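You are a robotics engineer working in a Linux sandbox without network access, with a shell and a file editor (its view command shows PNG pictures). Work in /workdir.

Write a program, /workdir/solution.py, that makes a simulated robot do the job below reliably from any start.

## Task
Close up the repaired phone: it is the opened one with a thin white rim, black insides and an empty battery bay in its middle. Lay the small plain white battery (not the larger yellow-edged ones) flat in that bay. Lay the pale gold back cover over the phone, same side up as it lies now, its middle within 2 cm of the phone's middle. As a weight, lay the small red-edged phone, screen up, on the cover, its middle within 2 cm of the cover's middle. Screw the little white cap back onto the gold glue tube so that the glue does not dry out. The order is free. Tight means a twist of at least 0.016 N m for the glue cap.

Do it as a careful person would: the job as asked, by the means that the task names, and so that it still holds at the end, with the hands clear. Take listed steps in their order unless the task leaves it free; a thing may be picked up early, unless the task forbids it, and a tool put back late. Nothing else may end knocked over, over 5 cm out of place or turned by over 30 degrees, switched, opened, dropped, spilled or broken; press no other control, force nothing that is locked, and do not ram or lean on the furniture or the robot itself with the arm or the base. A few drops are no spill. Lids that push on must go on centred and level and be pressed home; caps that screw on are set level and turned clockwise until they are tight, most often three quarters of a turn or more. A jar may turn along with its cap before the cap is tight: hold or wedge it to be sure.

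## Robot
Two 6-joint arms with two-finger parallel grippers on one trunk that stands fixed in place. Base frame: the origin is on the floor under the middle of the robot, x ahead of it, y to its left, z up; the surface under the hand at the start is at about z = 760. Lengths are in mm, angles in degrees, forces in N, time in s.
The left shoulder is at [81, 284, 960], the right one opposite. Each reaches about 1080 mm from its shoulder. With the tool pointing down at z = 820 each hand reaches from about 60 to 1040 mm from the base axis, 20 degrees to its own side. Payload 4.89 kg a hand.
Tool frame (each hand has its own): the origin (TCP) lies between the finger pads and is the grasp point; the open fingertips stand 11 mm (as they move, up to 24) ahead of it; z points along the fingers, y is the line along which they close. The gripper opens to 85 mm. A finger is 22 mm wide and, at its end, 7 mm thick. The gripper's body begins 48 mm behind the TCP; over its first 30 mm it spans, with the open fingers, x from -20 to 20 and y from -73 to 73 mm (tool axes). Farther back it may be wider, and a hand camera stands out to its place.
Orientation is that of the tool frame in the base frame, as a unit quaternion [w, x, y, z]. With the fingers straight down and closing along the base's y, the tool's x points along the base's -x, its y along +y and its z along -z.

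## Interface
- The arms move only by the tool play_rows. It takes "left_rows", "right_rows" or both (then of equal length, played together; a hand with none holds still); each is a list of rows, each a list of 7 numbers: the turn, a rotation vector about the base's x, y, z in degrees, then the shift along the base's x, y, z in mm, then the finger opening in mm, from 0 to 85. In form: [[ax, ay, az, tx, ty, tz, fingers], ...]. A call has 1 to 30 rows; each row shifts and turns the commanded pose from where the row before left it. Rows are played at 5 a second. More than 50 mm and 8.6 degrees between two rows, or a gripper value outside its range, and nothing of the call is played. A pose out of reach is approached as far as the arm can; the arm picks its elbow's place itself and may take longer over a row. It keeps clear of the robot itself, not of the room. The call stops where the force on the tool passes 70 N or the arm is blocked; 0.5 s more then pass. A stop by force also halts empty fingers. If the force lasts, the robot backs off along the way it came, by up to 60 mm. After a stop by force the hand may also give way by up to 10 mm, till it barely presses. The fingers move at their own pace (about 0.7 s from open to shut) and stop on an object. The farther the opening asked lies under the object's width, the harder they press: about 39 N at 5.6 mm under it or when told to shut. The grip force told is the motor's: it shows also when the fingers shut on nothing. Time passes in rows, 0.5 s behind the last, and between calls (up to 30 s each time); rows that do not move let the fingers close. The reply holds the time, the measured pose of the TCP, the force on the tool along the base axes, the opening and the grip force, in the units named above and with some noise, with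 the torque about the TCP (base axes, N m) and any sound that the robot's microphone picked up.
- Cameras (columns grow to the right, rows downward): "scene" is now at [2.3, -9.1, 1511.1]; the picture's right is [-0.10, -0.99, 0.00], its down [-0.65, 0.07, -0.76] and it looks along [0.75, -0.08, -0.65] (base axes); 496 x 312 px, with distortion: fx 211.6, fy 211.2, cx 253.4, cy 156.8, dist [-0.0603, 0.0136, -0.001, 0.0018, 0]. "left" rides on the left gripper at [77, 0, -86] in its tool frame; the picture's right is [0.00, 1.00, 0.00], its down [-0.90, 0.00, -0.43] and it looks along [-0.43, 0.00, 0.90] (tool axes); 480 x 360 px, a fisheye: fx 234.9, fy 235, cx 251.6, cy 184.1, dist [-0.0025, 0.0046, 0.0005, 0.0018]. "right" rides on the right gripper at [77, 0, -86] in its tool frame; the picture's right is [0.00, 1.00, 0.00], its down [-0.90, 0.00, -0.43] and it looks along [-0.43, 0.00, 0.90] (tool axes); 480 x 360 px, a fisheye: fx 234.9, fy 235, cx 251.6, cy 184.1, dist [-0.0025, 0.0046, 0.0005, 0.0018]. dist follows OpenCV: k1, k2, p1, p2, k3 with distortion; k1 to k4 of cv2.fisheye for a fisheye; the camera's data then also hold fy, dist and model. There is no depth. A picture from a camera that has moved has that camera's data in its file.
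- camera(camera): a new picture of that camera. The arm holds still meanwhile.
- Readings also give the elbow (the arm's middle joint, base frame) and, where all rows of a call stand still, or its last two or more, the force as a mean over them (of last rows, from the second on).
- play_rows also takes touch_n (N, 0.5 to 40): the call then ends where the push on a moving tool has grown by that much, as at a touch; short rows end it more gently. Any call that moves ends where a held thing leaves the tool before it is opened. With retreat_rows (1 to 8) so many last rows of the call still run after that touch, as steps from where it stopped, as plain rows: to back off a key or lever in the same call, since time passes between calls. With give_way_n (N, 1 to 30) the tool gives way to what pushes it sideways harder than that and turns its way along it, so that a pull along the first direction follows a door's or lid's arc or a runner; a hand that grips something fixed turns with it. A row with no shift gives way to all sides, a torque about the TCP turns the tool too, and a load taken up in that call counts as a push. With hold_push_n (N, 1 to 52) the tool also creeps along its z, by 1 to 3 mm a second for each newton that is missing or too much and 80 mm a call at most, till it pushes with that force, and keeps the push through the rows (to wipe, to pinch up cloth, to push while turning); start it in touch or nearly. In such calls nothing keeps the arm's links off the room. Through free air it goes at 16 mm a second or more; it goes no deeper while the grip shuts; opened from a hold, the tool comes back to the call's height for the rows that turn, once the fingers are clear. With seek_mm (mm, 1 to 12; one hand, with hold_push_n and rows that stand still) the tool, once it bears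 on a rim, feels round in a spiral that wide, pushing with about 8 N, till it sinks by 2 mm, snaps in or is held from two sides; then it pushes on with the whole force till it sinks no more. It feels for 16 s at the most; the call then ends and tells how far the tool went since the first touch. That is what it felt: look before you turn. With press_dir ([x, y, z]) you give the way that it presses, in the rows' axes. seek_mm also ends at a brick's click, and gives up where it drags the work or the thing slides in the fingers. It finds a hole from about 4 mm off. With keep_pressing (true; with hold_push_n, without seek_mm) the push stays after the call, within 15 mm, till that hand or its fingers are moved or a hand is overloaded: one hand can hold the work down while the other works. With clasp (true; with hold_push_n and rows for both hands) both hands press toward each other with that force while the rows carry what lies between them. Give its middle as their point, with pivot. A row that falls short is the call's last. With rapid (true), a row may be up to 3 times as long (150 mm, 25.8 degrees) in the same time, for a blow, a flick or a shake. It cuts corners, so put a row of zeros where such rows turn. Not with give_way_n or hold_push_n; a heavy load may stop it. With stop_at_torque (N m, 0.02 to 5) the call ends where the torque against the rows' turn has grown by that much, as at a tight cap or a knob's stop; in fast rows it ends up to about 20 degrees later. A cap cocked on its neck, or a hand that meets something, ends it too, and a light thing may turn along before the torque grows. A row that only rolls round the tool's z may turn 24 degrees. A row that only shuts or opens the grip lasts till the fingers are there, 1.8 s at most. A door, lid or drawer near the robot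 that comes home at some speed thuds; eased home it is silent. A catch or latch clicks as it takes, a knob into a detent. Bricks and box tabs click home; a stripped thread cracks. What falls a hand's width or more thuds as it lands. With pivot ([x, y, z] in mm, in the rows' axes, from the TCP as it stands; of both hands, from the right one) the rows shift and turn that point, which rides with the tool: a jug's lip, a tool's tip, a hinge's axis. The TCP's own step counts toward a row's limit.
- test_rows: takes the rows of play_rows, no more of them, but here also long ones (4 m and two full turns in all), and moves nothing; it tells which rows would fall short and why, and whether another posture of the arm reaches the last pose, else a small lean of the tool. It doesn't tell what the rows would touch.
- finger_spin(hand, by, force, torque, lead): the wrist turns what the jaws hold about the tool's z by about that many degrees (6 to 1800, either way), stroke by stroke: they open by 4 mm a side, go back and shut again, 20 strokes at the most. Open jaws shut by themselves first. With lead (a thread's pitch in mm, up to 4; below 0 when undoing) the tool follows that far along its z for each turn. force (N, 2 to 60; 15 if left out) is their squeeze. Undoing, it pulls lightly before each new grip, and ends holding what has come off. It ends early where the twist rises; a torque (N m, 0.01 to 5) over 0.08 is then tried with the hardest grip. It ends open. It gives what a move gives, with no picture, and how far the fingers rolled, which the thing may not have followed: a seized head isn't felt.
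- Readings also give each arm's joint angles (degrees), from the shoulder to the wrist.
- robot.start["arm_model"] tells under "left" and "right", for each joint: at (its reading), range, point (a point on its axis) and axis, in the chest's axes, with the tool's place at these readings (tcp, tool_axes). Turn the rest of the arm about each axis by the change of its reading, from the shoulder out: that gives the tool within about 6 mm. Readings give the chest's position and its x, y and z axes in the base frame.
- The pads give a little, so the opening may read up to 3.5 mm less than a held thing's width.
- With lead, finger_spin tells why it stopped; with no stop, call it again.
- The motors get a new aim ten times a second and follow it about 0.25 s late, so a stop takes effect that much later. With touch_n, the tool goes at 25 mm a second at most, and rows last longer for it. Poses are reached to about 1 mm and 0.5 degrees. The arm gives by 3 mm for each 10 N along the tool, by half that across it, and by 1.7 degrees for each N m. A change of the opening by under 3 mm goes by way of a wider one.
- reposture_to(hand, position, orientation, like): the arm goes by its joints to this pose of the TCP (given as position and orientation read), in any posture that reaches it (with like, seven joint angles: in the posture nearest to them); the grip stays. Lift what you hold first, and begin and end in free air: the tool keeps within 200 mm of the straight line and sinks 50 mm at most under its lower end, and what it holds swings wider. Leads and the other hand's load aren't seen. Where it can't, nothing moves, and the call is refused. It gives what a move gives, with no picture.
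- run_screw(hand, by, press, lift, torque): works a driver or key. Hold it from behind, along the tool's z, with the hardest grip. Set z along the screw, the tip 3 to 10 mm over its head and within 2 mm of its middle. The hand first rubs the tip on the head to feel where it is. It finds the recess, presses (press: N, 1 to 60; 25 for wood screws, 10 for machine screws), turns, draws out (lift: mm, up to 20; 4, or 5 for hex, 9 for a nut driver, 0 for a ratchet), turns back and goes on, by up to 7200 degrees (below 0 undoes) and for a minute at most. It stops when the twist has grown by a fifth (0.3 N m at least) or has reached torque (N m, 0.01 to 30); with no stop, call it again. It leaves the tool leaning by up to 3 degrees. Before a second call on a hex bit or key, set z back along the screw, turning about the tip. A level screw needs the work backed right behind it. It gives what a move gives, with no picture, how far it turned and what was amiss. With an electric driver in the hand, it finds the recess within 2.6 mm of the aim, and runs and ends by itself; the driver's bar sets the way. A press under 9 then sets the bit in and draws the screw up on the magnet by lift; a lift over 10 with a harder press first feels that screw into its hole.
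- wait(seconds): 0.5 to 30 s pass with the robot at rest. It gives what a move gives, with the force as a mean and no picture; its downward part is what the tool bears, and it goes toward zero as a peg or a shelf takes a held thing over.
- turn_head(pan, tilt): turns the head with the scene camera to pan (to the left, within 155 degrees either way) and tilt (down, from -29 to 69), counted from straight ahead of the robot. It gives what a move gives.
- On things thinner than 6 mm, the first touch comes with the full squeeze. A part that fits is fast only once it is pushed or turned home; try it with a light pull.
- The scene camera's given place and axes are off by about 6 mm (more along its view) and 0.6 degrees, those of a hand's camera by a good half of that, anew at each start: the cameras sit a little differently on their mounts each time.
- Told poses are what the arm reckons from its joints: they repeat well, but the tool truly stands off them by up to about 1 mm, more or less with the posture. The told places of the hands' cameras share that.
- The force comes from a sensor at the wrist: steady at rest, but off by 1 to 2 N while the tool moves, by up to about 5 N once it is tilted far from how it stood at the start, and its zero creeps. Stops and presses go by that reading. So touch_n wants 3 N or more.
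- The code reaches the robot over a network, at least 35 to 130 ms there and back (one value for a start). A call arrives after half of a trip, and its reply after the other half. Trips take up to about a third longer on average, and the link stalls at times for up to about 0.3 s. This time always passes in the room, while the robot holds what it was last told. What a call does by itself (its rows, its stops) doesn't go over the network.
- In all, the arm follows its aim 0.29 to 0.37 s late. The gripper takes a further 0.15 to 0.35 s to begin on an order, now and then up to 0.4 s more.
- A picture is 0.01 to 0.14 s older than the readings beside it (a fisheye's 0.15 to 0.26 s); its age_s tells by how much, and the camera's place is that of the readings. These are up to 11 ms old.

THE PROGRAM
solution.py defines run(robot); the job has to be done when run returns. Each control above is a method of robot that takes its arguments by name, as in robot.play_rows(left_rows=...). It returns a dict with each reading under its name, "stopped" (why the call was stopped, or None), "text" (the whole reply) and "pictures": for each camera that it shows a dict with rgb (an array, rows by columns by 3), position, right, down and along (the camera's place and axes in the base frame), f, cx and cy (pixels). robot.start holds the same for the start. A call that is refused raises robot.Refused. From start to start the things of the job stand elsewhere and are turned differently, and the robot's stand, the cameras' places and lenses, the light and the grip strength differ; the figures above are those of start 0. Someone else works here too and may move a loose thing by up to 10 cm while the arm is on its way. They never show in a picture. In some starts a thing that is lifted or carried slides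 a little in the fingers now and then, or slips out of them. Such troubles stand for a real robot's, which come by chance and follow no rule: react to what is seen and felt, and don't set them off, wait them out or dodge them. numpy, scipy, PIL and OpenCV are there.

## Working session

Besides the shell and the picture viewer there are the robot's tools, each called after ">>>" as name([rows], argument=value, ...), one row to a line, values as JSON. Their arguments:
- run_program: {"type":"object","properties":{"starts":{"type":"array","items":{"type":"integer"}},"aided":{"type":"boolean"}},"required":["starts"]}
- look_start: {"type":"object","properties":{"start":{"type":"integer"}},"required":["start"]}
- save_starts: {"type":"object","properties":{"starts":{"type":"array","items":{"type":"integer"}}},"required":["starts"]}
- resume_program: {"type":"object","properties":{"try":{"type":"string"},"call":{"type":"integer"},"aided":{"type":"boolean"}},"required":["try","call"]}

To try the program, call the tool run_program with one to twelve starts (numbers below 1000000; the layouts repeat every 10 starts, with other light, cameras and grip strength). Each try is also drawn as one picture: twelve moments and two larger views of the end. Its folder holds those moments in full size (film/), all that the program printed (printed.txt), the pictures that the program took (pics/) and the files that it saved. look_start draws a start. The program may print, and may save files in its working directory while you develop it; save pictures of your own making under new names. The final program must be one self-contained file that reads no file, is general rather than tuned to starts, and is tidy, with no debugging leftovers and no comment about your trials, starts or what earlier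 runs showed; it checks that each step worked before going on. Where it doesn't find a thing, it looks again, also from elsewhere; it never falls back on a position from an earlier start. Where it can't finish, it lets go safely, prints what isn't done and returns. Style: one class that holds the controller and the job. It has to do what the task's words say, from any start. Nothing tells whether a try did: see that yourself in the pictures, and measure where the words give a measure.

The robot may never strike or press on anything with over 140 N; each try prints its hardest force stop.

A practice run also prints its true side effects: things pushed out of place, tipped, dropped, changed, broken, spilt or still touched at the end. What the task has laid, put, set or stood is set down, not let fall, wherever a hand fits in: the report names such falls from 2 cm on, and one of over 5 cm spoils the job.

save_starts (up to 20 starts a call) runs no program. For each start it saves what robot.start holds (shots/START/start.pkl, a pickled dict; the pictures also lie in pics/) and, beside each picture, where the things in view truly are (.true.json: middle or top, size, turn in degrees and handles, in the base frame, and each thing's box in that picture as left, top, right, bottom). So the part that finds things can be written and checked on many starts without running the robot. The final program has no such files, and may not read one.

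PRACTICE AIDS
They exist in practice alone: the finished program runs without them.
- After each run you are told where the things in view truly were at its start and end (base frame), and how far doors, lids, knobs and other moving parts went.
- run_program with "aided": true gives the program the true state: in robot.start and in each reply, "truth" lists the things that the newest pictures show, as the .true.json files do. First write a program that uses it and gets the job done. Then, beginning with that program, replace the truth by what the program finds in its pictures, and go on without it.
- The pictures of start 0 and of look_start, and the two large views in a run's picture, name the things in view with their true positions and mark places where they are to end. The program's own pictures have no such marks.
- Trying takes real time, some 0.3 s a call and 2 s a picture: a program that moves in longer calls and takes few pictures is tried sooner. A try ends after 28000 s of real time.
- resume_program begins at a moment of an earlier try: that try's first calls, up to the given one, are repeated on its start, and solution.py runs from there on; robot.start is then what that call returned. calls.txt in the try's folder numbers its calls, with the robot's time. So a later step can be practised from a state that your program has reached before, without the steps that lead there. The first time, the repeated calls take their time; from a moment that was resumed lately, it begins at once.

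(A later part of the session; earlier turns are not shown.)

```bash
cd /workdir && ls -la . src dev runs | head -100
```

```text
.:
total 44
drwxr-xr-x  8 agent agent 4096 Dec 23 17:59 .
drwxr-xr-x 22 root  root  4096 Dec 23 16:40 ..
drwxr-xr-x  2 agent agent 4096 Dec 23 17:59 dev
drwxr-xr-x  2 agent agent 4096 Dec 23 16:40 pics
drwxr-xr-x 30 agent agent 4096 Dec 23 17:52 runs
drwxr-xr-x 22 agent agent 4096 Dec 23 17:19 shots
-rw-r--r--  1 agent agent 3233 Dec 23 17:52 solution.py
drwxr-xr-x  2 agent agent 4096 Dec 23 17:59 src
drwxr-xr-x  3 agent agent 4096 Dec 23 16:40 start0

dev:
total 13320
drwxr-xr-x 2 agent agent    4096 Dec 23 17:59 .
drwxr-xr-x 8 agent agent    4096 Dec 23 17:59 ..
-rw-r--r-- 1 agent agent    1954 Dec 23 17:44 base.py
-rw-r--r-- 1 agent agent    3944 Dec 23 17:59 c004.pkl
-rw-r--r-- 1 agent agent    1973 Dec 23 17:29 cal.pkl
-rw-r--r-- 1 agent agent    4513 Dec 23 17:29 cal.py
-rw-r--r-- 1 agent agent    2066 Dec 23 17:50 col.py
-rw-r--r-- 1 agent agent    1664 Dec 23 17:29 geo.py
-rw-r--r-- 1 agent agent 3539961 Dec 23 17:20 m_a.png
-rw-r--r-- 1 agent agent 3646350 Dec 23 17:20 m_b.png
-rw-r--r-- 1 agent agent 3532592 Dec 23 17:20 m_c.png
-rw-r--r-- 1 agent agent     449 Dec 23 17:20 mont.py
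-rw-r--r-- 1 agent agent    2018 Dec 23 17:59 off.py
-rw-r--r-- 1 agent agent     894 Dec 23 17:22 show.py
-rw-r--r-- 1 agent agent    1055 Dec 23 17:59 t1.py
-rw-r--r-- 1 agent agent    1044 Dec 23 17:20 tab.py
-rw-r--r-- 1 agent agent     232 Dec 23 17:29 truth.py
-rw-r--r-- 1 agent agent 1974845 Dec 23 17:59 v.png
-rw-r--r-- 1 agent agent  870590 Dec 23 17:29 v2.png

runs:
total 120
drwxr-xr-x 30 agent agent 4096 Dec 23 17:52 .
drwxr-xr-x  8 agent agent 4096 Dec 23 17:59 ..
drwxr-xr-x  3 agent agent 4096 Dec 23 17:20 002_start1
drwxr-xr-x  4 agent agent 4096 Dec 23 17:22 003_start0
drwxr-xr-x  4 agent agent 4096 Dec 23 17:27 004_start0
drwxr-xr-x  4 agent agent 4096 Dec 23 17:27 004_start1
drwxr-xr-x  4 agent agent 4096 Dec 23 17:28 004_start2
drwxr-xr-x  4 agent agent 4096 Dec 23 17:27 004_start3
drwxr-xr-x  4 agent agent 4096 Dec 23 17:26 004_start4
drwxr-xr-x  4 agent agent 4096 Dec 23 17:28 004_start5
drwxr-xr-x  4 agent agent 4096 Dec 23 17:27 004_start6
drwxr-xr-x  4 agent agent 4096 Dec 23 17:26 004_start7
drwxr-xr-x  4 agent agent 4096 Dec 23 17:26 004_start8
drwxr-xr-x  4 agent agent 4096 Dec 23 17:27 004_start9
drwxr-xr-x  4 agent agent 4096 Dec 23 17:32 005_start0
drwxr-xr-x  4 agent agent 4096 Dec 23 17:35 006_start0
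drwxr-xr-x  4 agent agent 4096 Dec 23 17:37 007_start0
drwxr-xr-x  4 agent agent 4096 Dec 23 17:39 008_start0
drwxr-xr-x  4 agent agent 4096 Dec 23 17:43 009_start0
drwxr-xr-x  4 agent agent 4096 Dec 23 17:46 010_start20
drwxr-xr-x  4 agent agent 4096 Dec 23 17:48 010_start21
drwxr-xr-x  4 agent agent 4096 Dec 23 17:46 010_start22
drwxr-xr-x  4 agent agent 4096 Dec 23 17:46 010_start23
drwxr-xr-x  4 agent agent 4096 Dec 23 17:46 010_start24
drwxr-xr-x  4 agent agent 4096 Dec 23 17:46 010_start25
drwxr-xr-x  4 agent agent 4096 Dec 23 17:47 010_start26
drwxr-xr-x  4 agent agent 4096 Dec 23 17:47 010_start27
drwxr-xr-x  4 agent agent 4096 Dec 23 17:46 010_start28
drwxr-xr-x  4 agent agent 4096 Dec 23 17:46 010_start29
drwxr-xr-x  4 agent agent 4096 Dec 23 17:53 011_start0

src:
total 32
drwxr-xr-x 2 agent agent  4096 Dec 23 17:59 .
drwxr-xr-x 8 agent agent  4096 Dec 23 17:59 ..
-rw-r--r-- 1 agent agent 22152 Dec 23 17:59 p1.py
```

```bash
cd /workdir && cat src/p1.py
```

```text
"""Close up the repaired phone and screw the cap back onto the glue tube.

Lengths are in mm and angles in degrees. A pose is a 4 x 4 matrix in the base frame. A thing's own
frame has its origin under its middle, x along its length and z up as it normally lies.
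"""
from collections import namedtuple

import cv2
import numpy as np
from scipy.optimize import least_squares
from scipy.spatial.transform import Rotation

UP = np.array([0.0, 0.0, 1.0])
CAMERA_AT = np.array([77.0, 0.0, -86.0])  # a hand camera in its tool frame


# ---------------------------------------------------------------------------------------- poses

def pose(at=(0, 0, 0), yaw=0.0, pitch=0.0, roll=0.0):
    out = np.eye(4)
    out[:3, :3] = Rotation.from_euler('ZYX', [yaw, pitch, roll], degrees=True).as_matrix()
    out[:3, 3] = at
    return out


def downward(at, yaw=0.0, pitch=0.0):
    """A tool pose with the fingers down. At yaw 0 the camera is on the robot's side."""
    return pose(at, yaw, 180.0 + pitch)


def shifted(frame, by):
    return pose(by) @ frame


def apply(frame, points):
    return np.asarray(points, float) @ frame[:3, :3].T + frame[:3, 3]


def relative(frame, other):
    return np.linalg.inv(frame) @ other


def heading(vector):
    return float(np.degrees(np.arctan2(vector[1], vector[0])))


def wrap(angle):
    return (angle + 180.0) % 360.0 - 180.0


def angle_between(a, b):
    return float(np.degrees(np.arccos(np.clip(np.dot(a, b), -1.0, 1.0))))


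def tilt(frame):
    return angle_between(frame[:3, 2], UP)


def apart(a, b):
    """Level distance between the origins of two poses."""
    return float(np.linalg.norm(a[:2, 3] - b[:2, 3]))


def levelled(frame):
    return pose(frame[:3, 3], heading(frame[:3, 0]))


def unit(vectors):
    return vectors / (np.linalg.norm(vectors, axis=-1, keepdims=True) + 1e-9)


def fingertip(opening):
    """How far the fingertips stand ahead of the TCP: they swing on links of 57 mm."""
    return np.sqrt(57.0 ** 2 - (opening / 2 - 6.0) ** 2) - 33.0


# --------------------------------------------------------------------- what the things look like

# Colour classes as ranges of lightness, red less green, and green less blue (see colour_map).
COLOURS = {
    'white': ((125, 999), (-8, 11), (-12, 6)),
    'beige': ((85, 999), (0, 22), (5, 25)),
    'pale': ((85, 999), (-4, 22), (-4, 25)),
    'dark': ((0, 100), (-12, 24), (-16, 20)),
    'grey': ((0, 999), (-10, 22), (-14, 18)),
    'gold': ((45, 999), (3, 70), (22, 115)),
    'blue': ((20, 150), (-14, 22), (-60, -7)),
    'reddish': ((20, 999), (24, 999), (-60, 110)),
}

# How red, green and blue change across an edge, outward. ANY stands for an unknown background.
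ANY = (0.0, 0.0, 0.0)
LIGHTER, DARKER = (0.58, 0.58, 0.58), (-0.58, -0.58, -0.58)
YELLOWER, BLUER = (0.5, 0.3, -0.8), (-0.5, -0.3, 0.8)
REDDER = (0.82, -0.41, -0.41)

# An edge point shows while the cosine between its `facing` and the way to the camera is in range.
FACING, AVERTED, GRAZING, ALWAYS = (0.0, 2.0), (-2.0, 0.0), (-0.1, 0.1), (-2.0, 2.0)

Thing = namedtuple('Thing', 'name size zones edges')


def zone(colour, z, *boxes):
    """Sample points of one colour, in boxes (x0, x1, y0, y1) at height z."""
    def spread(low, high):
        return np.linspace(low, high, int(min(5, 1 + (high - low) // 3)))
    return colour, np.array([(x, y, z) for x0, x1, y0, y1 in boxes
                             for x in spread(x0, x1) for y in spread(y0, y1)], float)


def frame_boxes(x, y):
    return (-x, x, y, y), (-x, x, -y, -y), (x, x, -y, y), (-x, -x, -y, y)


def edge_rows(points, tangent, outward, facing, shown, change):
    """Edge points, one row each: place, tangent, outward, facing, range shown, colour change."""
    parts = (points, tangent, outward, facing, shown, change)
    return np.hstack([np.broadcast_to(p, (len(points), np.shape(p)[-1])) for p in parts])


def line(a, b, z, change, shown=ALWAYS):
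    """A level edge from a to b; outward is to the right of that way."""
    a, b = np.array([*a, z], float), np.array([*b, z], float)
    count = max(3, int(np.linalg.norm(b - a) / 2.5))
    along = unit(b - a)
    outward = np.cross(along, UP)
    points = a + np.outer((np.arange(count) + 0.5) / count, b - a)
    return edge_rows(points, along, outward, outward, shown, change)


def box(x0, x1, y0, y1, z, change, shown=ALWAYS, corner=1.0):
    c = corner
    return np.vstack([line((x0 + c, y0), (x1 - c, y0), z, change, shown),
                      line((x1, y0 + c), (x1, y1 - c), z, change, shown),
                      line((x1 - c, y1), (x0 + c, y1), z, change, shown),
                      line((x0, y1 - c), (x0, y0 + c), z, change, shown)])


def spokes(axis, count):
    first = unit(np.cross(axis, (0.0, 1.0, 0.0)))
    turn = np.arange(count)[:, None] * 2 * np.pi / count
    return np.cos(turn) * first + np.sin(turn) * np.cross(axis, first)


def ring(centre, radius, change, axis=UP, shown=ALWAYS, count=24):
    """A round edge; outward is away from its middle."""
    out = spokes(axis, count)
    return edge_rows(centre + radius * out, np.cross(axis, out), out, out, shown, change)


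def band(centre, radius, change, axis):
    """The border of a band round a cylinder; outward is along the axis."""
    out = spokes(axis, 32)
    return edge_rows(centre + radius * out, np.cross(axis, out), axis, out, (0.45, 2.0), change)


def flanks(a, b, radius_a, radius_b, change):
    """The outline of a cone between two points of its axis."""
    a, b = np.array(a, float), np.array(b, float)
    out = spokes(unit(b - a), 32)
    ends = a + radius_a * out, b + radius_b * out
    along = unit(ends[1] - ends[0])
    facing = unit(out - along * np.sum(out * along, axis=1, keepdims=True))
    shares = np.linspace(0, 1, max(3, int(np.linalg.norm(b - a) / 2)))
    return np.vstack([edge_rows(ends[0] + s * (ends[1] - ends[0]), along, out, facing, GRAZING, change)
                      for s in shares])


AHEAD = np.array([1.0, 0.0, 0.0])

BATTERY = Thing('battery', (64, 58, 4), [
    zone('white', 4, (-27, 22, -24, 24)),
    zone('gold', 4, (29.5, 29.5, -14, 25)),
    zone('white', 4, (-28, -28, -25, 25), (-28, 22, -25, -25), (-28, 22, 25, 25)),
    zone('edge', 4, *frame_boxes(32, 29)),
], np.vstack([
    box(-32, 32, -29, 29, 4, ANY, AVERTED), box(-32, 32, -29, 29, 0, ANY, FACING),
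    line((27.4, -26), (27.4, 26), 4, YELLOWER),
]))

COVER = Thing('back cover', (140, 73, 6), [
    zone('pale', 1, (-30, 16, -26, 26)),
    zone('dark', 1, (-55.5, -55.5, -16, 16)),
    zone('beige', 1, (24, 50, -27, 27), (-47, -39, -27, 27), (62, 62, -8, 27)),
    zone('edge', 6, *frame_boxes(70, 36.5)),
], np.vstack([
    box(-70, 70, -36.5, 36.5, 6, ANY, AVERTED, 9), box(-70, 70, -36.5, 36.5, 3, ANY, FACING, 9),
    box(-59, -52, -21, 21, 1, LIGHTER),
    ring((58.5, -19.5, 1), 4, ANY, count=12),
]))

RED_PHONE = Thing('red phone', (114, 62, 10), [
    zone('grey', 10, (-48, 48, -23, 23)),
    zone('dark', 10, *frame_boxes(50, 24.5)),
    zone('reddish', 10, *frame_boxes(57, 31)),
    zone('edge', 10, *frame_boxes(55, 29)),
], box(-55, 55, -29, 29, 10, REDDER))

OPENED_PHONE = Thing('opened phone', (148, 75, 7), [
    zone('grey', 7, (-48, 12, 0, 18)),
    zone('dark', 7, (19, 31, -28, 28), (36, 56, -26, -13), (36, 48, 13, 28)),
    zone('beige', 7, (42, 48, -2, 4)),
    zone('dark', 7, (-68, -57, -25, 2)),
    zone('edge', 7, *frame_boxes(72, 35.5)),
], np.vstack([
    line((18, -35.3), (64, -35.3), 7, LIGHTER), line((64, 35.3), (18, 35.3), 7, LIGHTER),
    line((-66, -35.3), (-54, -35.3), 7, LIGHTER), line((-54, 35.3), (-66, 35.3), 7, LIGHTER),
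    line((72, -27), (72, 27), 7, LIGHTER), line((-52.5, -33), (-52.5, 33), 7, LIGHTER),
    box(-68, -57, 7.5, 22.5, 7, DARKER), ring((45, 0.7, 7), 8, DARKER, count=12),
]))

TUBE = Thing('glue tube', (90, 24, 18), [
    zone('pale', 16, (-16, 12, -3, 3)),
    zone('blue', 5, (-33, -33, -8, 8)),
    zone('gold', 12, (-26, -26, -8, 8), (-20, 14, -9.5, -9.5), (-20, 14, 9.5, 9.5)),
    zone('white', 2, (-40.5, -40.5, -9, 9)),
    zone('blue', 17, (23, 23, -4, 4)),
], np.vstack([
    line((-44, 12), (-44, -12), 2, DARKER), line((-37, -11), (-37, 11), 3, DARKER),
    line((-43, -13), (-38, -13), 2, DARKER), line((-38, 13), (-43, 13), 2, DARKER),
    line((-29, -9), (-29, 9), 8, YELLOWER),
    band((20, 0, 9), 9.2, BLUER, AHEAD), band((26, 0, 9), 9.2, YELLOWER, AHEAD),
    flanks((5, 0, 9), (26, 0, 9), 10.3, 9.3, ANY), flanks((31, 0, 9), (35, 0, 9), 3, 3, LIGHTER),
]))

CAP = Thing('glue cap', (12, 12, 21), [
    zone('white', 21, (-1.5, 1.5, -1.5, 1.5)),
    zone('vivid', 21, *frame_boxes(21, 21)),
    zone('edge', 21, *frame_boxes(4.5, 4.5)),
], np.vstack([
    ring((0, 0, 21), 4.7, DARKER), ring((0, 0, 0), 6, ANY, shown=FACING),
    flanks((0, 0, 1), (0, 0, 19), 5.9, 4.8, ANY),
]))


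# ------------------------------------------------------------------------------------- pictures

# rgb and colour: the picture; eye: the camera's true pose; lens: focal lengths, centre, distortion;
# tool: the pose of the hand that carries the camera.
View = namedtuple('View', 'rgb colour eye lens tool opening')


def colour_map(rgb):
    total = rgb.sum(axis=2) + 30.0
    return np.dstack([rgb.mean(axis=2), 300 * (rgb[..., 0] - rgb[..., 1]) / total,
                      300 * (rgb[..., 1] - rgb[..., 2]) / total])


def make_view(picture, tool, opening):
    eye = np.eye(4)
    axes = np.array([picture['right'], picture['down'], picture['along']], float).T
    eye[:3, :3] = Rotation.from_matrix(axes).as_matrix()
    eye[:3, 3] = picture['position']
    lens = (np.array([picture['f'], picture['fy']]), np.array([picture['cx'], picture['cy']]),
            np.r_[np.asarray(picture['dist'], float)[3::-1], 1.0])
    rgb = cv2.GaussianBlur(np.asarray(picture['rgb'], np.float32), (0, 0), 0.6)
    return View(rgb, colour_map(rgb), eye, lens, tool, opening)


def nudge(six):
    """The pose for a shift and a rotation vector."""
    out = np.eye(4)
    out[:3, :3] = Rotation.from_rotvec(six[3:6], degrees=True).as_matrix()
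    out[:3, 3] = six[:3]
    return out


def project(view, points):
    focal, centre, bend = view.lens
    q = (points - view.eye[:3, 3]) @ view.eye[:3, :3]
    off = np.hypot(q[..., 0], q[..., 1]) + 1e-9
    angle = np.arctan2(off, q[..., 2])
    return q[..., :2] * (angle * np.polyval(bend, angle ** 2) / off)[..., None] * focal + centre


def on_level(view, pixels, z):
    """Where the rays through these pixels meet the height z."""
    focal, centre, bend = view.lens
    flat = (pixels - centre) / focal
    angle = bent = np.linalg.norm(flat, axis=-1, keepdims=True)
    for _ in range(5):
        angle = bent / np.polyval(bend, angle ** 2)
    rays = np.concatenate([unit(flat) * np.sin(angle), np.cos(angle)], axis=-1) @ view.eye[:3, :3].T
    return view.eye[:3, 3] + rays * ((z - view.eye[2, 3]) / rays[..., 2:])


def sample(image, pixels):
    grid = np.asarray(pixels, np.float32)
    grid = grid if grid.ndim == 3 else grid[None]
    out = cv2.remap(image, grid[..., 0], grid[..., 1], cv2.INTER_LINEAR, borderMode=cv2.BORDER_REPLICATE)
    return out if np.ndim(pixels) == 3 else out[0]


def in_sight(view, points, covers=()):
    """Which points are in the picture and hidden neither by the hand nor by (thing, pose) covers."""
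    pixels = project(view, points)
    rows, columns = view.rgb.shape[:2]
    seen = ((pixels > 3) & (pixels < (columns - 4, rows - 4))).all(axis=-1)
    seen &= np.linalg.norm(pixels - view.lens[1], axis=-1) < 0.99 * view.lens[0][0]

    def crossings(frame, axis, value):
        back = np.linalg.inv(frame)
        eye, local = apply(back, view.eye[:3, 3]), apply(back, points)
        share = (value - eye[axis]) / (local[..., axis] - eye[axis] + 1e-9)
        return eye + share[..., None] * (local - eye), (share > 0) & (share < 1)

    for x in (11.0, -11.0):
        hit, before = crossings(view.tool, 0, x)
        finger = (hit[..., 2] < fingertip(view.opening) + 1) & (np.abs(hit[..., 1]) > view.opening / 2 + 0.5)
        seen &= ~(before & (finger | (hit[..., 2] < -48)))
    for thing, frame in covers:
        for z in (0.0, thing.size[2]):
            hit, before = crossings(frame, 2, z)
            seen &= ~(before & (np.abs(hit[..., :2]) < np.array(thing.size[:2]) / 2 + 2).all(axis=-1))
    return seen


def plan_grid(centre, z, reach, step):
    """A square of points at height z; rows run along the base's x and columns along its y."""
    span = np.arange(-reach, reach + step / 2, step)
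    x, y = np.meshgrid(centre[0] + span, centre[1] + span, indexing='ij')
    return np.dstack([x, y, np.full_like(x, z)])


def likeness(colour, name):
    """How well pixels of a colour map fit a colour class, from 0 to 1."""
    if name == 'vivid':
        return 1.0 - likeness(colour, 'grey')
    low, high = np.array(COLOURS[name], np.float32).T
    beyond = np.maximum(0, np.maximum(low - colour, colour - high)) / np.float32((25, 5, 4))
    return np.exp(-0.5 * np.sum(beyond ** 2, axis=-1))


def edge_map(rgb):
    """Edge strength from 0 to 1 in a plan of 2 mm to the pixel."""
    slope = np.hypot(cv2.Sobel(rgb, -1, 1, 0), cv2.Sobel(rgb, -1, 0, 1)).max(axis=2) / 8
    return np.clip(cv2.dilate(slope, np.ones((2, 2))) / (0.12 * (rgb.max(axis=2) + 40)), 0, 1)


def search(view, thing, level, centre, reach, count=4):
    """The poses, flat on `level`, at which the thing's colour zones fit best, with their scores."""
    step = 2.0
    margin = int(max(np.abs(points[:, :2]).max() for _, points in thing.zones) * 1.3 / step) + 4
    grid = plan_grid(centre, level + thing.zones[0][1][0, 2], reach + margin * step, step)
    pixels, seen = project(view, grid), in_sight(view, grid)
    colour = sample(view.colour, pixels)
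    maps = {name: np.where(seen, edge_map(sample(view.rgb, pixels)) if name == 'edge'
                           else likeness(colour, name), 0.3).astype(np.float32)
            for name, _ in thing.zones}
    stride = 1 if thing is CAP else 2
    seeds = np.zeros_like(seen)
    seeds[margin:-margin:stride, margin:-margin:stride] = True
    seeds = np.flatnonzero(seeds & (cv2.blur(maps[thing.zones[0][0]], (3, 3)) > 0.35))
    found = [np.zeros((0, 3))]
    for yaw in np.arange(0, 360, 360 if thing is CAP else 6):
        places, score = seeds, np.ones(len(seeds))
        for name, points in thing.zones:
            cells = np.rint(apply(pose(yaw=yaw), points)[:, :2] / step).astype(int)
            share = maps[name].ravel()[places[:, None] + cells @ (len(grid), 1)].mean(axis=1)
            places, score = places[share > 0.15], (score * share)[share > 0.15]
        found.append(np.column_stack([score ** (1 / len(thing.zones)), places, np.full(len(score), yaw)]))
    found, best = np.vstack(found), []
    spots = grid.reshape(-1, 3)[found[:, 1].astype(int)]
    while len(best) < count and len(found) and found[:, 0].max() > 0.35:
        i = found[:, 0].argmax()
        best.append((found[i, 0], pose((*spots[i, :2], level), found[i, 2])))
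        far = np.linalg.norm(spots - spots[i], axis=1) > max(15, thing.size[1] / 3)
        found, spots = found[far], spots[far]
    return best


def zone_score(view, thing, frame, covers=()):
    """How well the colours at a pose are the thing's, from 0 to 1."""
    shares = []
    for name, points in thing.zones:
        points = apply(frame, points)
        seen = in_sight(view, points, covers)
        if name != 'edge' and seen.any():
            shares.append(likeness(sample(view.colour, project(view, points[seen])), name).mean())
    return float(np.prod(shares) ** (1 / len(shares))) if shares else 0.0


def find_edges(view, edges, frame, covers, reach):
    """Look across each visible model edge for the real one, up to `reach` mm away.

    Gives the model points, their normals and targets in the picture, and the edges' strengths.
    """
    points = apply(frame, edges[:, 0:3])
    tangent, outward, facing = (edges[:, i:i + 3] @ frame[:3, :3].T for i in (3, 6, 9))
    cosine = np.sum(unit(view.eye[:3, 3] - points) * facing, axis=1)
    keep = (cosine >= edges[:, 12]) & (cosine < edges[:, 13]) & in_sight(view, points, covers)
    if not keep.any():
        return np.zeros((0, 3)), np.zeros((0, 2)), np.zeros((0, 2)), np.zeros(0)
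    points, tangent, outward, change = points[keep], tangent[keep], outward[keep], edges[keep, 14:17]
    pixels = project(view, points)
    along = unit(project(view, points + 0.1 * tangent) - pixels)
    normal = along[:, ::-1] * (1, -1)
    normal *= np.sign(np.sum(normal * (project(view, points + 0.1 * outward) - pixels), axis=1))[:, None]
    width = max(1.5, reach * view.lens[0][0] / np.linalg.norm(points - view.eye[:3, 3], axis=1).mean())
    steps = np.arange(-np.ceil(2 * width) - 3, np.ceil(2 * width) + 4) / 2
    across = pixels[:, None] + steps[None, :, None] * normal[:, None]
    profile = sum(sample(view.rgb, across + k * along[:, None]) for k in (-1, 0, 1)) / 3
    slope, steps = profile[:, 4:] - profile[:, :-4], steps[2:-2]
    slope /= profile.max(axis=(1, 2))[:, None, None] + 40
    response = np.where(change.any(axis=1)[:, None], np.einsum('nsc,nc->ns', slope, change),
                        np.linalg.norm(slope, axis=2))
    before, middle, after = response[:, :-2], response[:, 1:-1], response[:, 2:]
    peaks = np.where((middle >= before) & (middle > after), np.maximum(middle, 0), 0)
    i, k = np.arange(len(points)), (peaks * np.exp(-(steps[1:-1] / width) ** 2)).argmax(axis=1)
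    bend = np.minimum(before[i, k] + after[i, k] - 2 * middle[i, k], -1e-6)
    offset = steps[1:-1][k] + np.clip(0.25 * (before[i, k] - after[i, k]) / bend, -0.25, 0.25)
    return edges[keep, 0:3], normal, pixels + offset[:, None] * normal, peaks[i, k]


def fit(views, thing, guess, slack, covers=(), reach=6.0):
    """Fit a thing's edges to pictures. Gives its pose and the share of its edges that were met.

    `slack` tells how far the guess may be off: three shifts and three turns, in the thing's axes.
    """
    slack, six = np.asarray(slack, float), np.zeros(6)

    def misses(values):
        frame = guess @ nudge(values)
        return np.concatenate([np.sum((project(view, apply(frame, points)) - target) * normal, axis=1)
                               for view, (points, normal, target, _) in zip(views, matches)])

    for within in (reach, reach, 0.6 * reach, 0.4 * reach, 1.2, 1.0):
        matches = [find_edges(view, thing.edges, guess @ nudge(six), covers, within) for view in views]
        strength = np.concatenate([match[3] for match in matches])
        if len(strength) < 12:
            return guess, 0.0
        for _ in range(3):
            miss = misses(six)
            slopes = np.column_stack([(misses(six + 0.01 * axis) - miss) / 0.01 for axis in np.eye(6)])
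            weight = np.clip(strength / 0.1, 0, 1) / (1 + (miss / (0.5 * within)) ** 2)
            normal_matrix = slopes.T @ (weight[:, None] * slopes) + np.diag(4 / slack ** 2)
            six = six - np.linalg.solve(normal_matrix, slopes.T @ (weight * miss) + 4 * six / slack ** 2)
    return guess @ nudge(six), float(np.mean((np.abs(misses(six)) < 0.9) & (strength > 0.03)))


def cloth_matches(views, centre, level, within):
    """Pixels that show the same spot of the patterned cloth: rows of view, view, pixel, pixel."""
    grid, half, rows = plan_grid(centre, level, 220, 1.0), 12, []
    plans = [np.ascontiguousarray(sample(view.colour, project(view, grid))[..., 1:]) for view in views]
    wide = half + within
    free = [cv2.erode(in_sight(view, grid).astype(np.uint8), np.ones((2 * wide + 5,) * 2), borderValue=0)
            for view in views]
    for i, plan in enumerate(plans[:-1]):
        vivid = cv2.blur(np.abs(plan).sum(axis=2), (2 * half + 1,) * 2) > 70
        corners = cv2.goodFeaturesToTrack(plan[..., 0].copy(), 150, 0.02, 12, mask=free[i] & vivid, blockSize=11)
        for c, r in [] if corners is None else corners[:, 0].astype(int):
            patch = plan[r - half:r + half + 1, c - half:c + half + 1]
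            for j in (j for j in range(i + 1, len(views)) if free[j][r, c]):
                window = plans[j][r - wide:r + wide + 1, c - wide:c + wide + 1]
                score = cv2.matchTemplate(window, patch, cv2.TM_CCOEFF_NORMED)
                a, b = np.unravel_index(score.argmax(), score.shape)
                if score[a, b] < 0.93 or min(a, b) == 0 or max(a, b) == 2 * within:
                    continue
                s = score[a - 1:a + 2, b - 1:b + 2].astype(float)
                mixed = (s[2, 2] + s[0, 0] - s[0, 2] - s[2, 0]) / 4
                bend = [[s[2, 1] + s[0, 1] - 2 * s[1, 1], mixed], [mixed, s[1, 2] + s[1, 0] - 2 * s[1, 1]]]
                fine = np.linalg.pinv(bend) @ [(s[2, 1] - s[0, 1]) / 2, (s[1, 2] - s[1, 0]) / 2]
                moved = grid[r, c] + (a - within - fine[0], b - within - fine[1], 0)
                rows.append((i, j, *project(views[i], grid[r, c]), *project(views[j], moved)))
    return np.array(rows).reshape(-1, 6)


def calibrate(views, centre, level):
    """How a hand camera truly sits on its mount, and the table's height, from views of the cloth.

    Gives the correction to the told camera pose, the height, and how many matches agree with them.
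    """
    def corrected(values):
        return [view._replace(eye=view.eye @ nudge(values)) for view in views]

    def misses(values):
        spots = np.zeros((2, len(rows), 3))
        for i, view in enumerate(corrected(values)):
            for end in (0, 1):
                mine = rows[:, end] == i
                spots[end, mine] = on_level(view, rows[mine, 2 + 2 * end:4 + 2 * end], level + values[6])
        return np.r_[(spots[0] - spots[1])[:, :2].ravel(), values / (20, 20, 20, 2, 2, 2, 10)]

    seven = np.zeros(7)
    for within in (16, 4):
        rows = cloth_matches(corrected(seven), centre, level + seven[6], within)
        seven = least_squares(misses, seven, loss='soft_l1').x
        seven = least_squares(misses, seven, loss='cauchy', f_scale=0.4).x
    agreed = int(np.sum(np.abs(misses(seven)[:-7]).reshape(-1, 2).max(axis=1, initial=0) < 0.6))
    return nudge(seven), level + seven[6], agreed
```

```bash
cd /workdir && cat dev/off.py dev/t1.py dev/base.py dev/show.py dev/truth.py
```

```text
import sys,pickle,time; sys.path[:0]=['/workdir/dev','/workdir/src']
from p1 import *
from truth import truth
from show import grid
np.set_printoptions(precision=2,suppress=True,linewidth=200)
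MOUNT=np.eye(4); MOUNT[:3,:3]=np.array([[0,1,0],unit(np.array([-.903,0,-.43])),unit(np.array([-.43,0,.903]))]).T; MOUNT[:3,3]=CAMERA_AT
def view_of(pic,fix=np.eye(4),opening=85):
    v=make_view(pic,None,opening); return v._replace(tool=v.eye@np.linalg.inv(MOUNT),eye=v.eye@fix)
NAMES={'spare battery':BATTERY,'back cover':COVER,'phone':RED_PHONE,'opened phone':OPENED_PHONE,'glue tube':TUBE,'glue cap':CAP}
def true_pose(t,dz=0):
    p=pose([*t['centre'][:2],t['foot_top_z'][0]+dz],t['yaw']+90)
    return p@pose([-2.4,0,0]) if t['name']=='spare battery' else p
def err(a,b):
    r=relative(a,b); return np.r_[r[:3,3],Rotation.from_matrix(r[:3,:3]).as_rotvec(degrees=True)]
def overlay(v,thing,frame,sc=4,half=None,covers=()):
    pts,n,tg,st=find_edges(v,thing.edges,frame,covers,1.0); px=project(v,apply(frame,pts))
    lo=np.maximum(px.min(0)-12,0).astype(int); hi=(px.max(0)+12).astype(int)
    im=cv2.resize(v.rgb[lo[1]:hi[1],lo[0]:hi[0]],None,fx=sc,fy=sc,interpolation=cv2.INTER_CUBIC).clip(0,255).astype(np.uint8)[...,::-1].copy()
    for p,t,s in zip(px,tg,st):
        a=tuple(((p-lo+.5)*sc).astype(int)); b=tuple(((t-lo+.5)*sc).astype(int))
        cv2.circle(im,a,1,(0,255,0) if s>0.03 else (255,0,255),-1)
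        if s>0.03: cv2.line(im,a,b,(255,255,0),1)
    return im
def load004():
    try: return pickle.load(open('/workdir/dev/c004.pkl','rb'))
    except FileNotFoundError: pass
    out={}
    for s in range(10):
        log=pickle.load(open(f'/workdir/runs/004_start{s}/log.pkl','rb'))
        for h,y in (('right',-80),('left',220)):
            t=time.time(); out[s,h]=calibrate([view_of(l['pic']) for l in log if l['cam']==h and l['tag']=='cal'],(620,y),760); print(s,h,err(np.eye(4),out[s,h][0]),out[s,h][1:],round(time.time()-t,1))
    pickle.dump(out,open('/workdir/dev/c004.pkl','wb')); return out
from off import *
C=load004(); TAG={'battery':'spare battery','cover':'back cover','opened':'opened phone','phone':'phone','tube':'glue tube','cap':'glue cap'}
res={n:[] for n in NAMES}; ims=[]
for s in range(10):
    log=pickle.load(open(f'runs/004_start{s}/log.pkl','rb')); T=truth(s)
    for l in log:
        if l['tag'] not in TAG: continue
        n=TAG[l['tag']]; th=NAMES[n]; fix,z,_=C[s,l['cam']]; v=view_of(l['pic'],fix); tp=true_pose(T[n],z-760)
        t=time.time(); c=search(v,th,tp[2,3],tp[:2,3],120); t1=time.time()-t
        if not c: print('none',s,n); continue
        f,q=fit([v],th,c[0][1],(8,8,.3,.3,.3,8)); e=err(tp,f)
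        if th in (RED_PHONE,): e=min((e,err(tp,f@pose(yaw=180))),key=lambda e:abs(e[5]))
        res[n].append([*e,c[0][0],c[1][0] if len(c)>1 else 0,q,zone_score(v,th,f),t1,time.time()-t-t1])
        if s==4: ims.append(overlay(v,th,f))
for n,r in res.items():
    r=np.array(r); print(n,len(r)); print('  mean',r.mean(0)); print('  min ',r.min(0)); print('  max ',r.max(0))
cv2.imwrite('dev/v.png',grid(ims,4))
import numpy as np, cv2, pickle, json
from scipy.spatial.transform import Rotation as Rot

def down(yaw):
    """tool pointing down; yaw 0: camera on the robot's side"""
    return Rot.from_euler('z', yaw, degrees=True).as_matrix() @ np.diag([-1., 1., -1.])

class Base:
    def __init__(s, robot):
        s.r = robot; s.last = robot.start; s.grip = {'left': 85., 'right': 85.}; s.log=[]; s.truth={}
        s.note(robot.start)
    def note(s, rep):
        if 'left_position' in rep: s.last = rep
        for t in (rep.get('truth') or []):
            if isinstance(t,dict): s.truth[t['name']] = t
        return rep
    def pose(s, h):
        q = s.last[h + '_orientation']
        return np.array(s.last[h + '_position'], float), Rot.from_quat([q[1], q[2], q[3], q[0]]).as_matrix()
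    def rows(s, h, p, R, g, step, turn, n=None):
        p0, R0 = s.pose(h)
        p = p0 if p is None else np.array(p, float); R = R0 if R is None else R
        rv = Rot.from_matrix(R @ R0.T).as_rotvec(degrees=True); d = p - p0
        n = n or max(1, int(np.ceil(max(np.linalg.norm(d) / step, np.linalg.norm(rv) / turn))))
        if g is not None: s.grip[h] = g
        return [[*map(float, rv / n), *map(float, d / n), float(s.grip[h])]] * n
    def move(s, h, p=None, R=None, g=None, step=40, turn=8, **kw):
        rows = s.rows(h, p, R, g, step, turn)
        while rows:
            rep = s.note(s.r.play_rows(**{h + '_rows': rows[:30]}, **kw)); rows = rows[30:]
            if rep['stopped']: break
        return rep
    def hand(s, h, g, n=1):
        s.grip[h] = g
        return s.note(s.r.play_rows(**{h + '_rows': [[0, 0, 0, 0, 0, 0, g]] * n}))
    def shot(s, cam, tag=''):
        rep = s.note(s.r.camera(camera=cam))
        pic = rep['pictures'][cam]
        s.log.append(dict(tag=tag, cam=cam, pic=pic, rep={k: v for k, v in rep.items() if k != 'pictures'}))
        return pic
    def save(s):
        pickle.dump(s.log, open('log.pkl', 'wb'))
import sys,pickle,cv2,numpy as np
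def grid(ims,cols):
    h=max(i.shape[0] for i in ims); w=max(i.shape[1] for i in ims)
    ims=[cv2.copyMakeBorder(i,0,h-i.shape[0],0,w-i.shape[1],0) for i in ims]
    while len(ims)%cols: ims.append(np.zeros_like(ims[0]))
    return np.vstack([np.hstack(ims[i:i+cols]) for i in range(0,len(ims),cols)])
if __name__=='__main__':
    log=pickle.load(open(sys.argv[1]+'/log.pkl','rb'))
    idx=eval(sys.argv[2]); sc=float(sys.argv[3]); cols=int(sys.argv[4])
    crop=eval(sys.argv[5]) if len(sys.argv)>5 else None
    ims=[]
    for i in idx:
        im=log[i]['pic']['rgb']
        if crop: im=im[crop[1]:crop[3],crop[0]:crop[2]]
        im=cv2.resize(im,None,fx=sc,fy=sc,interpolation=cv2.INTER_CUBIC)[...,::-1].copy()
        cv2.putText(im,f"{i} {log[i]['tag']}",(4,14),0,0.5,(255,255,0),1)
        ims.append(im)
    cv2.imwrite('dev/v.png',grid(ims,cols))
import json
def truth(s):
    th={}
    for k in (s%10,s%10+10):
        for c in ['left','right','scene']:
            for t in json.load(open(f'/workdir/shots/{k}/pics/000_{c}.true.json'))['things']: th[t['name']]=t
    return th
```

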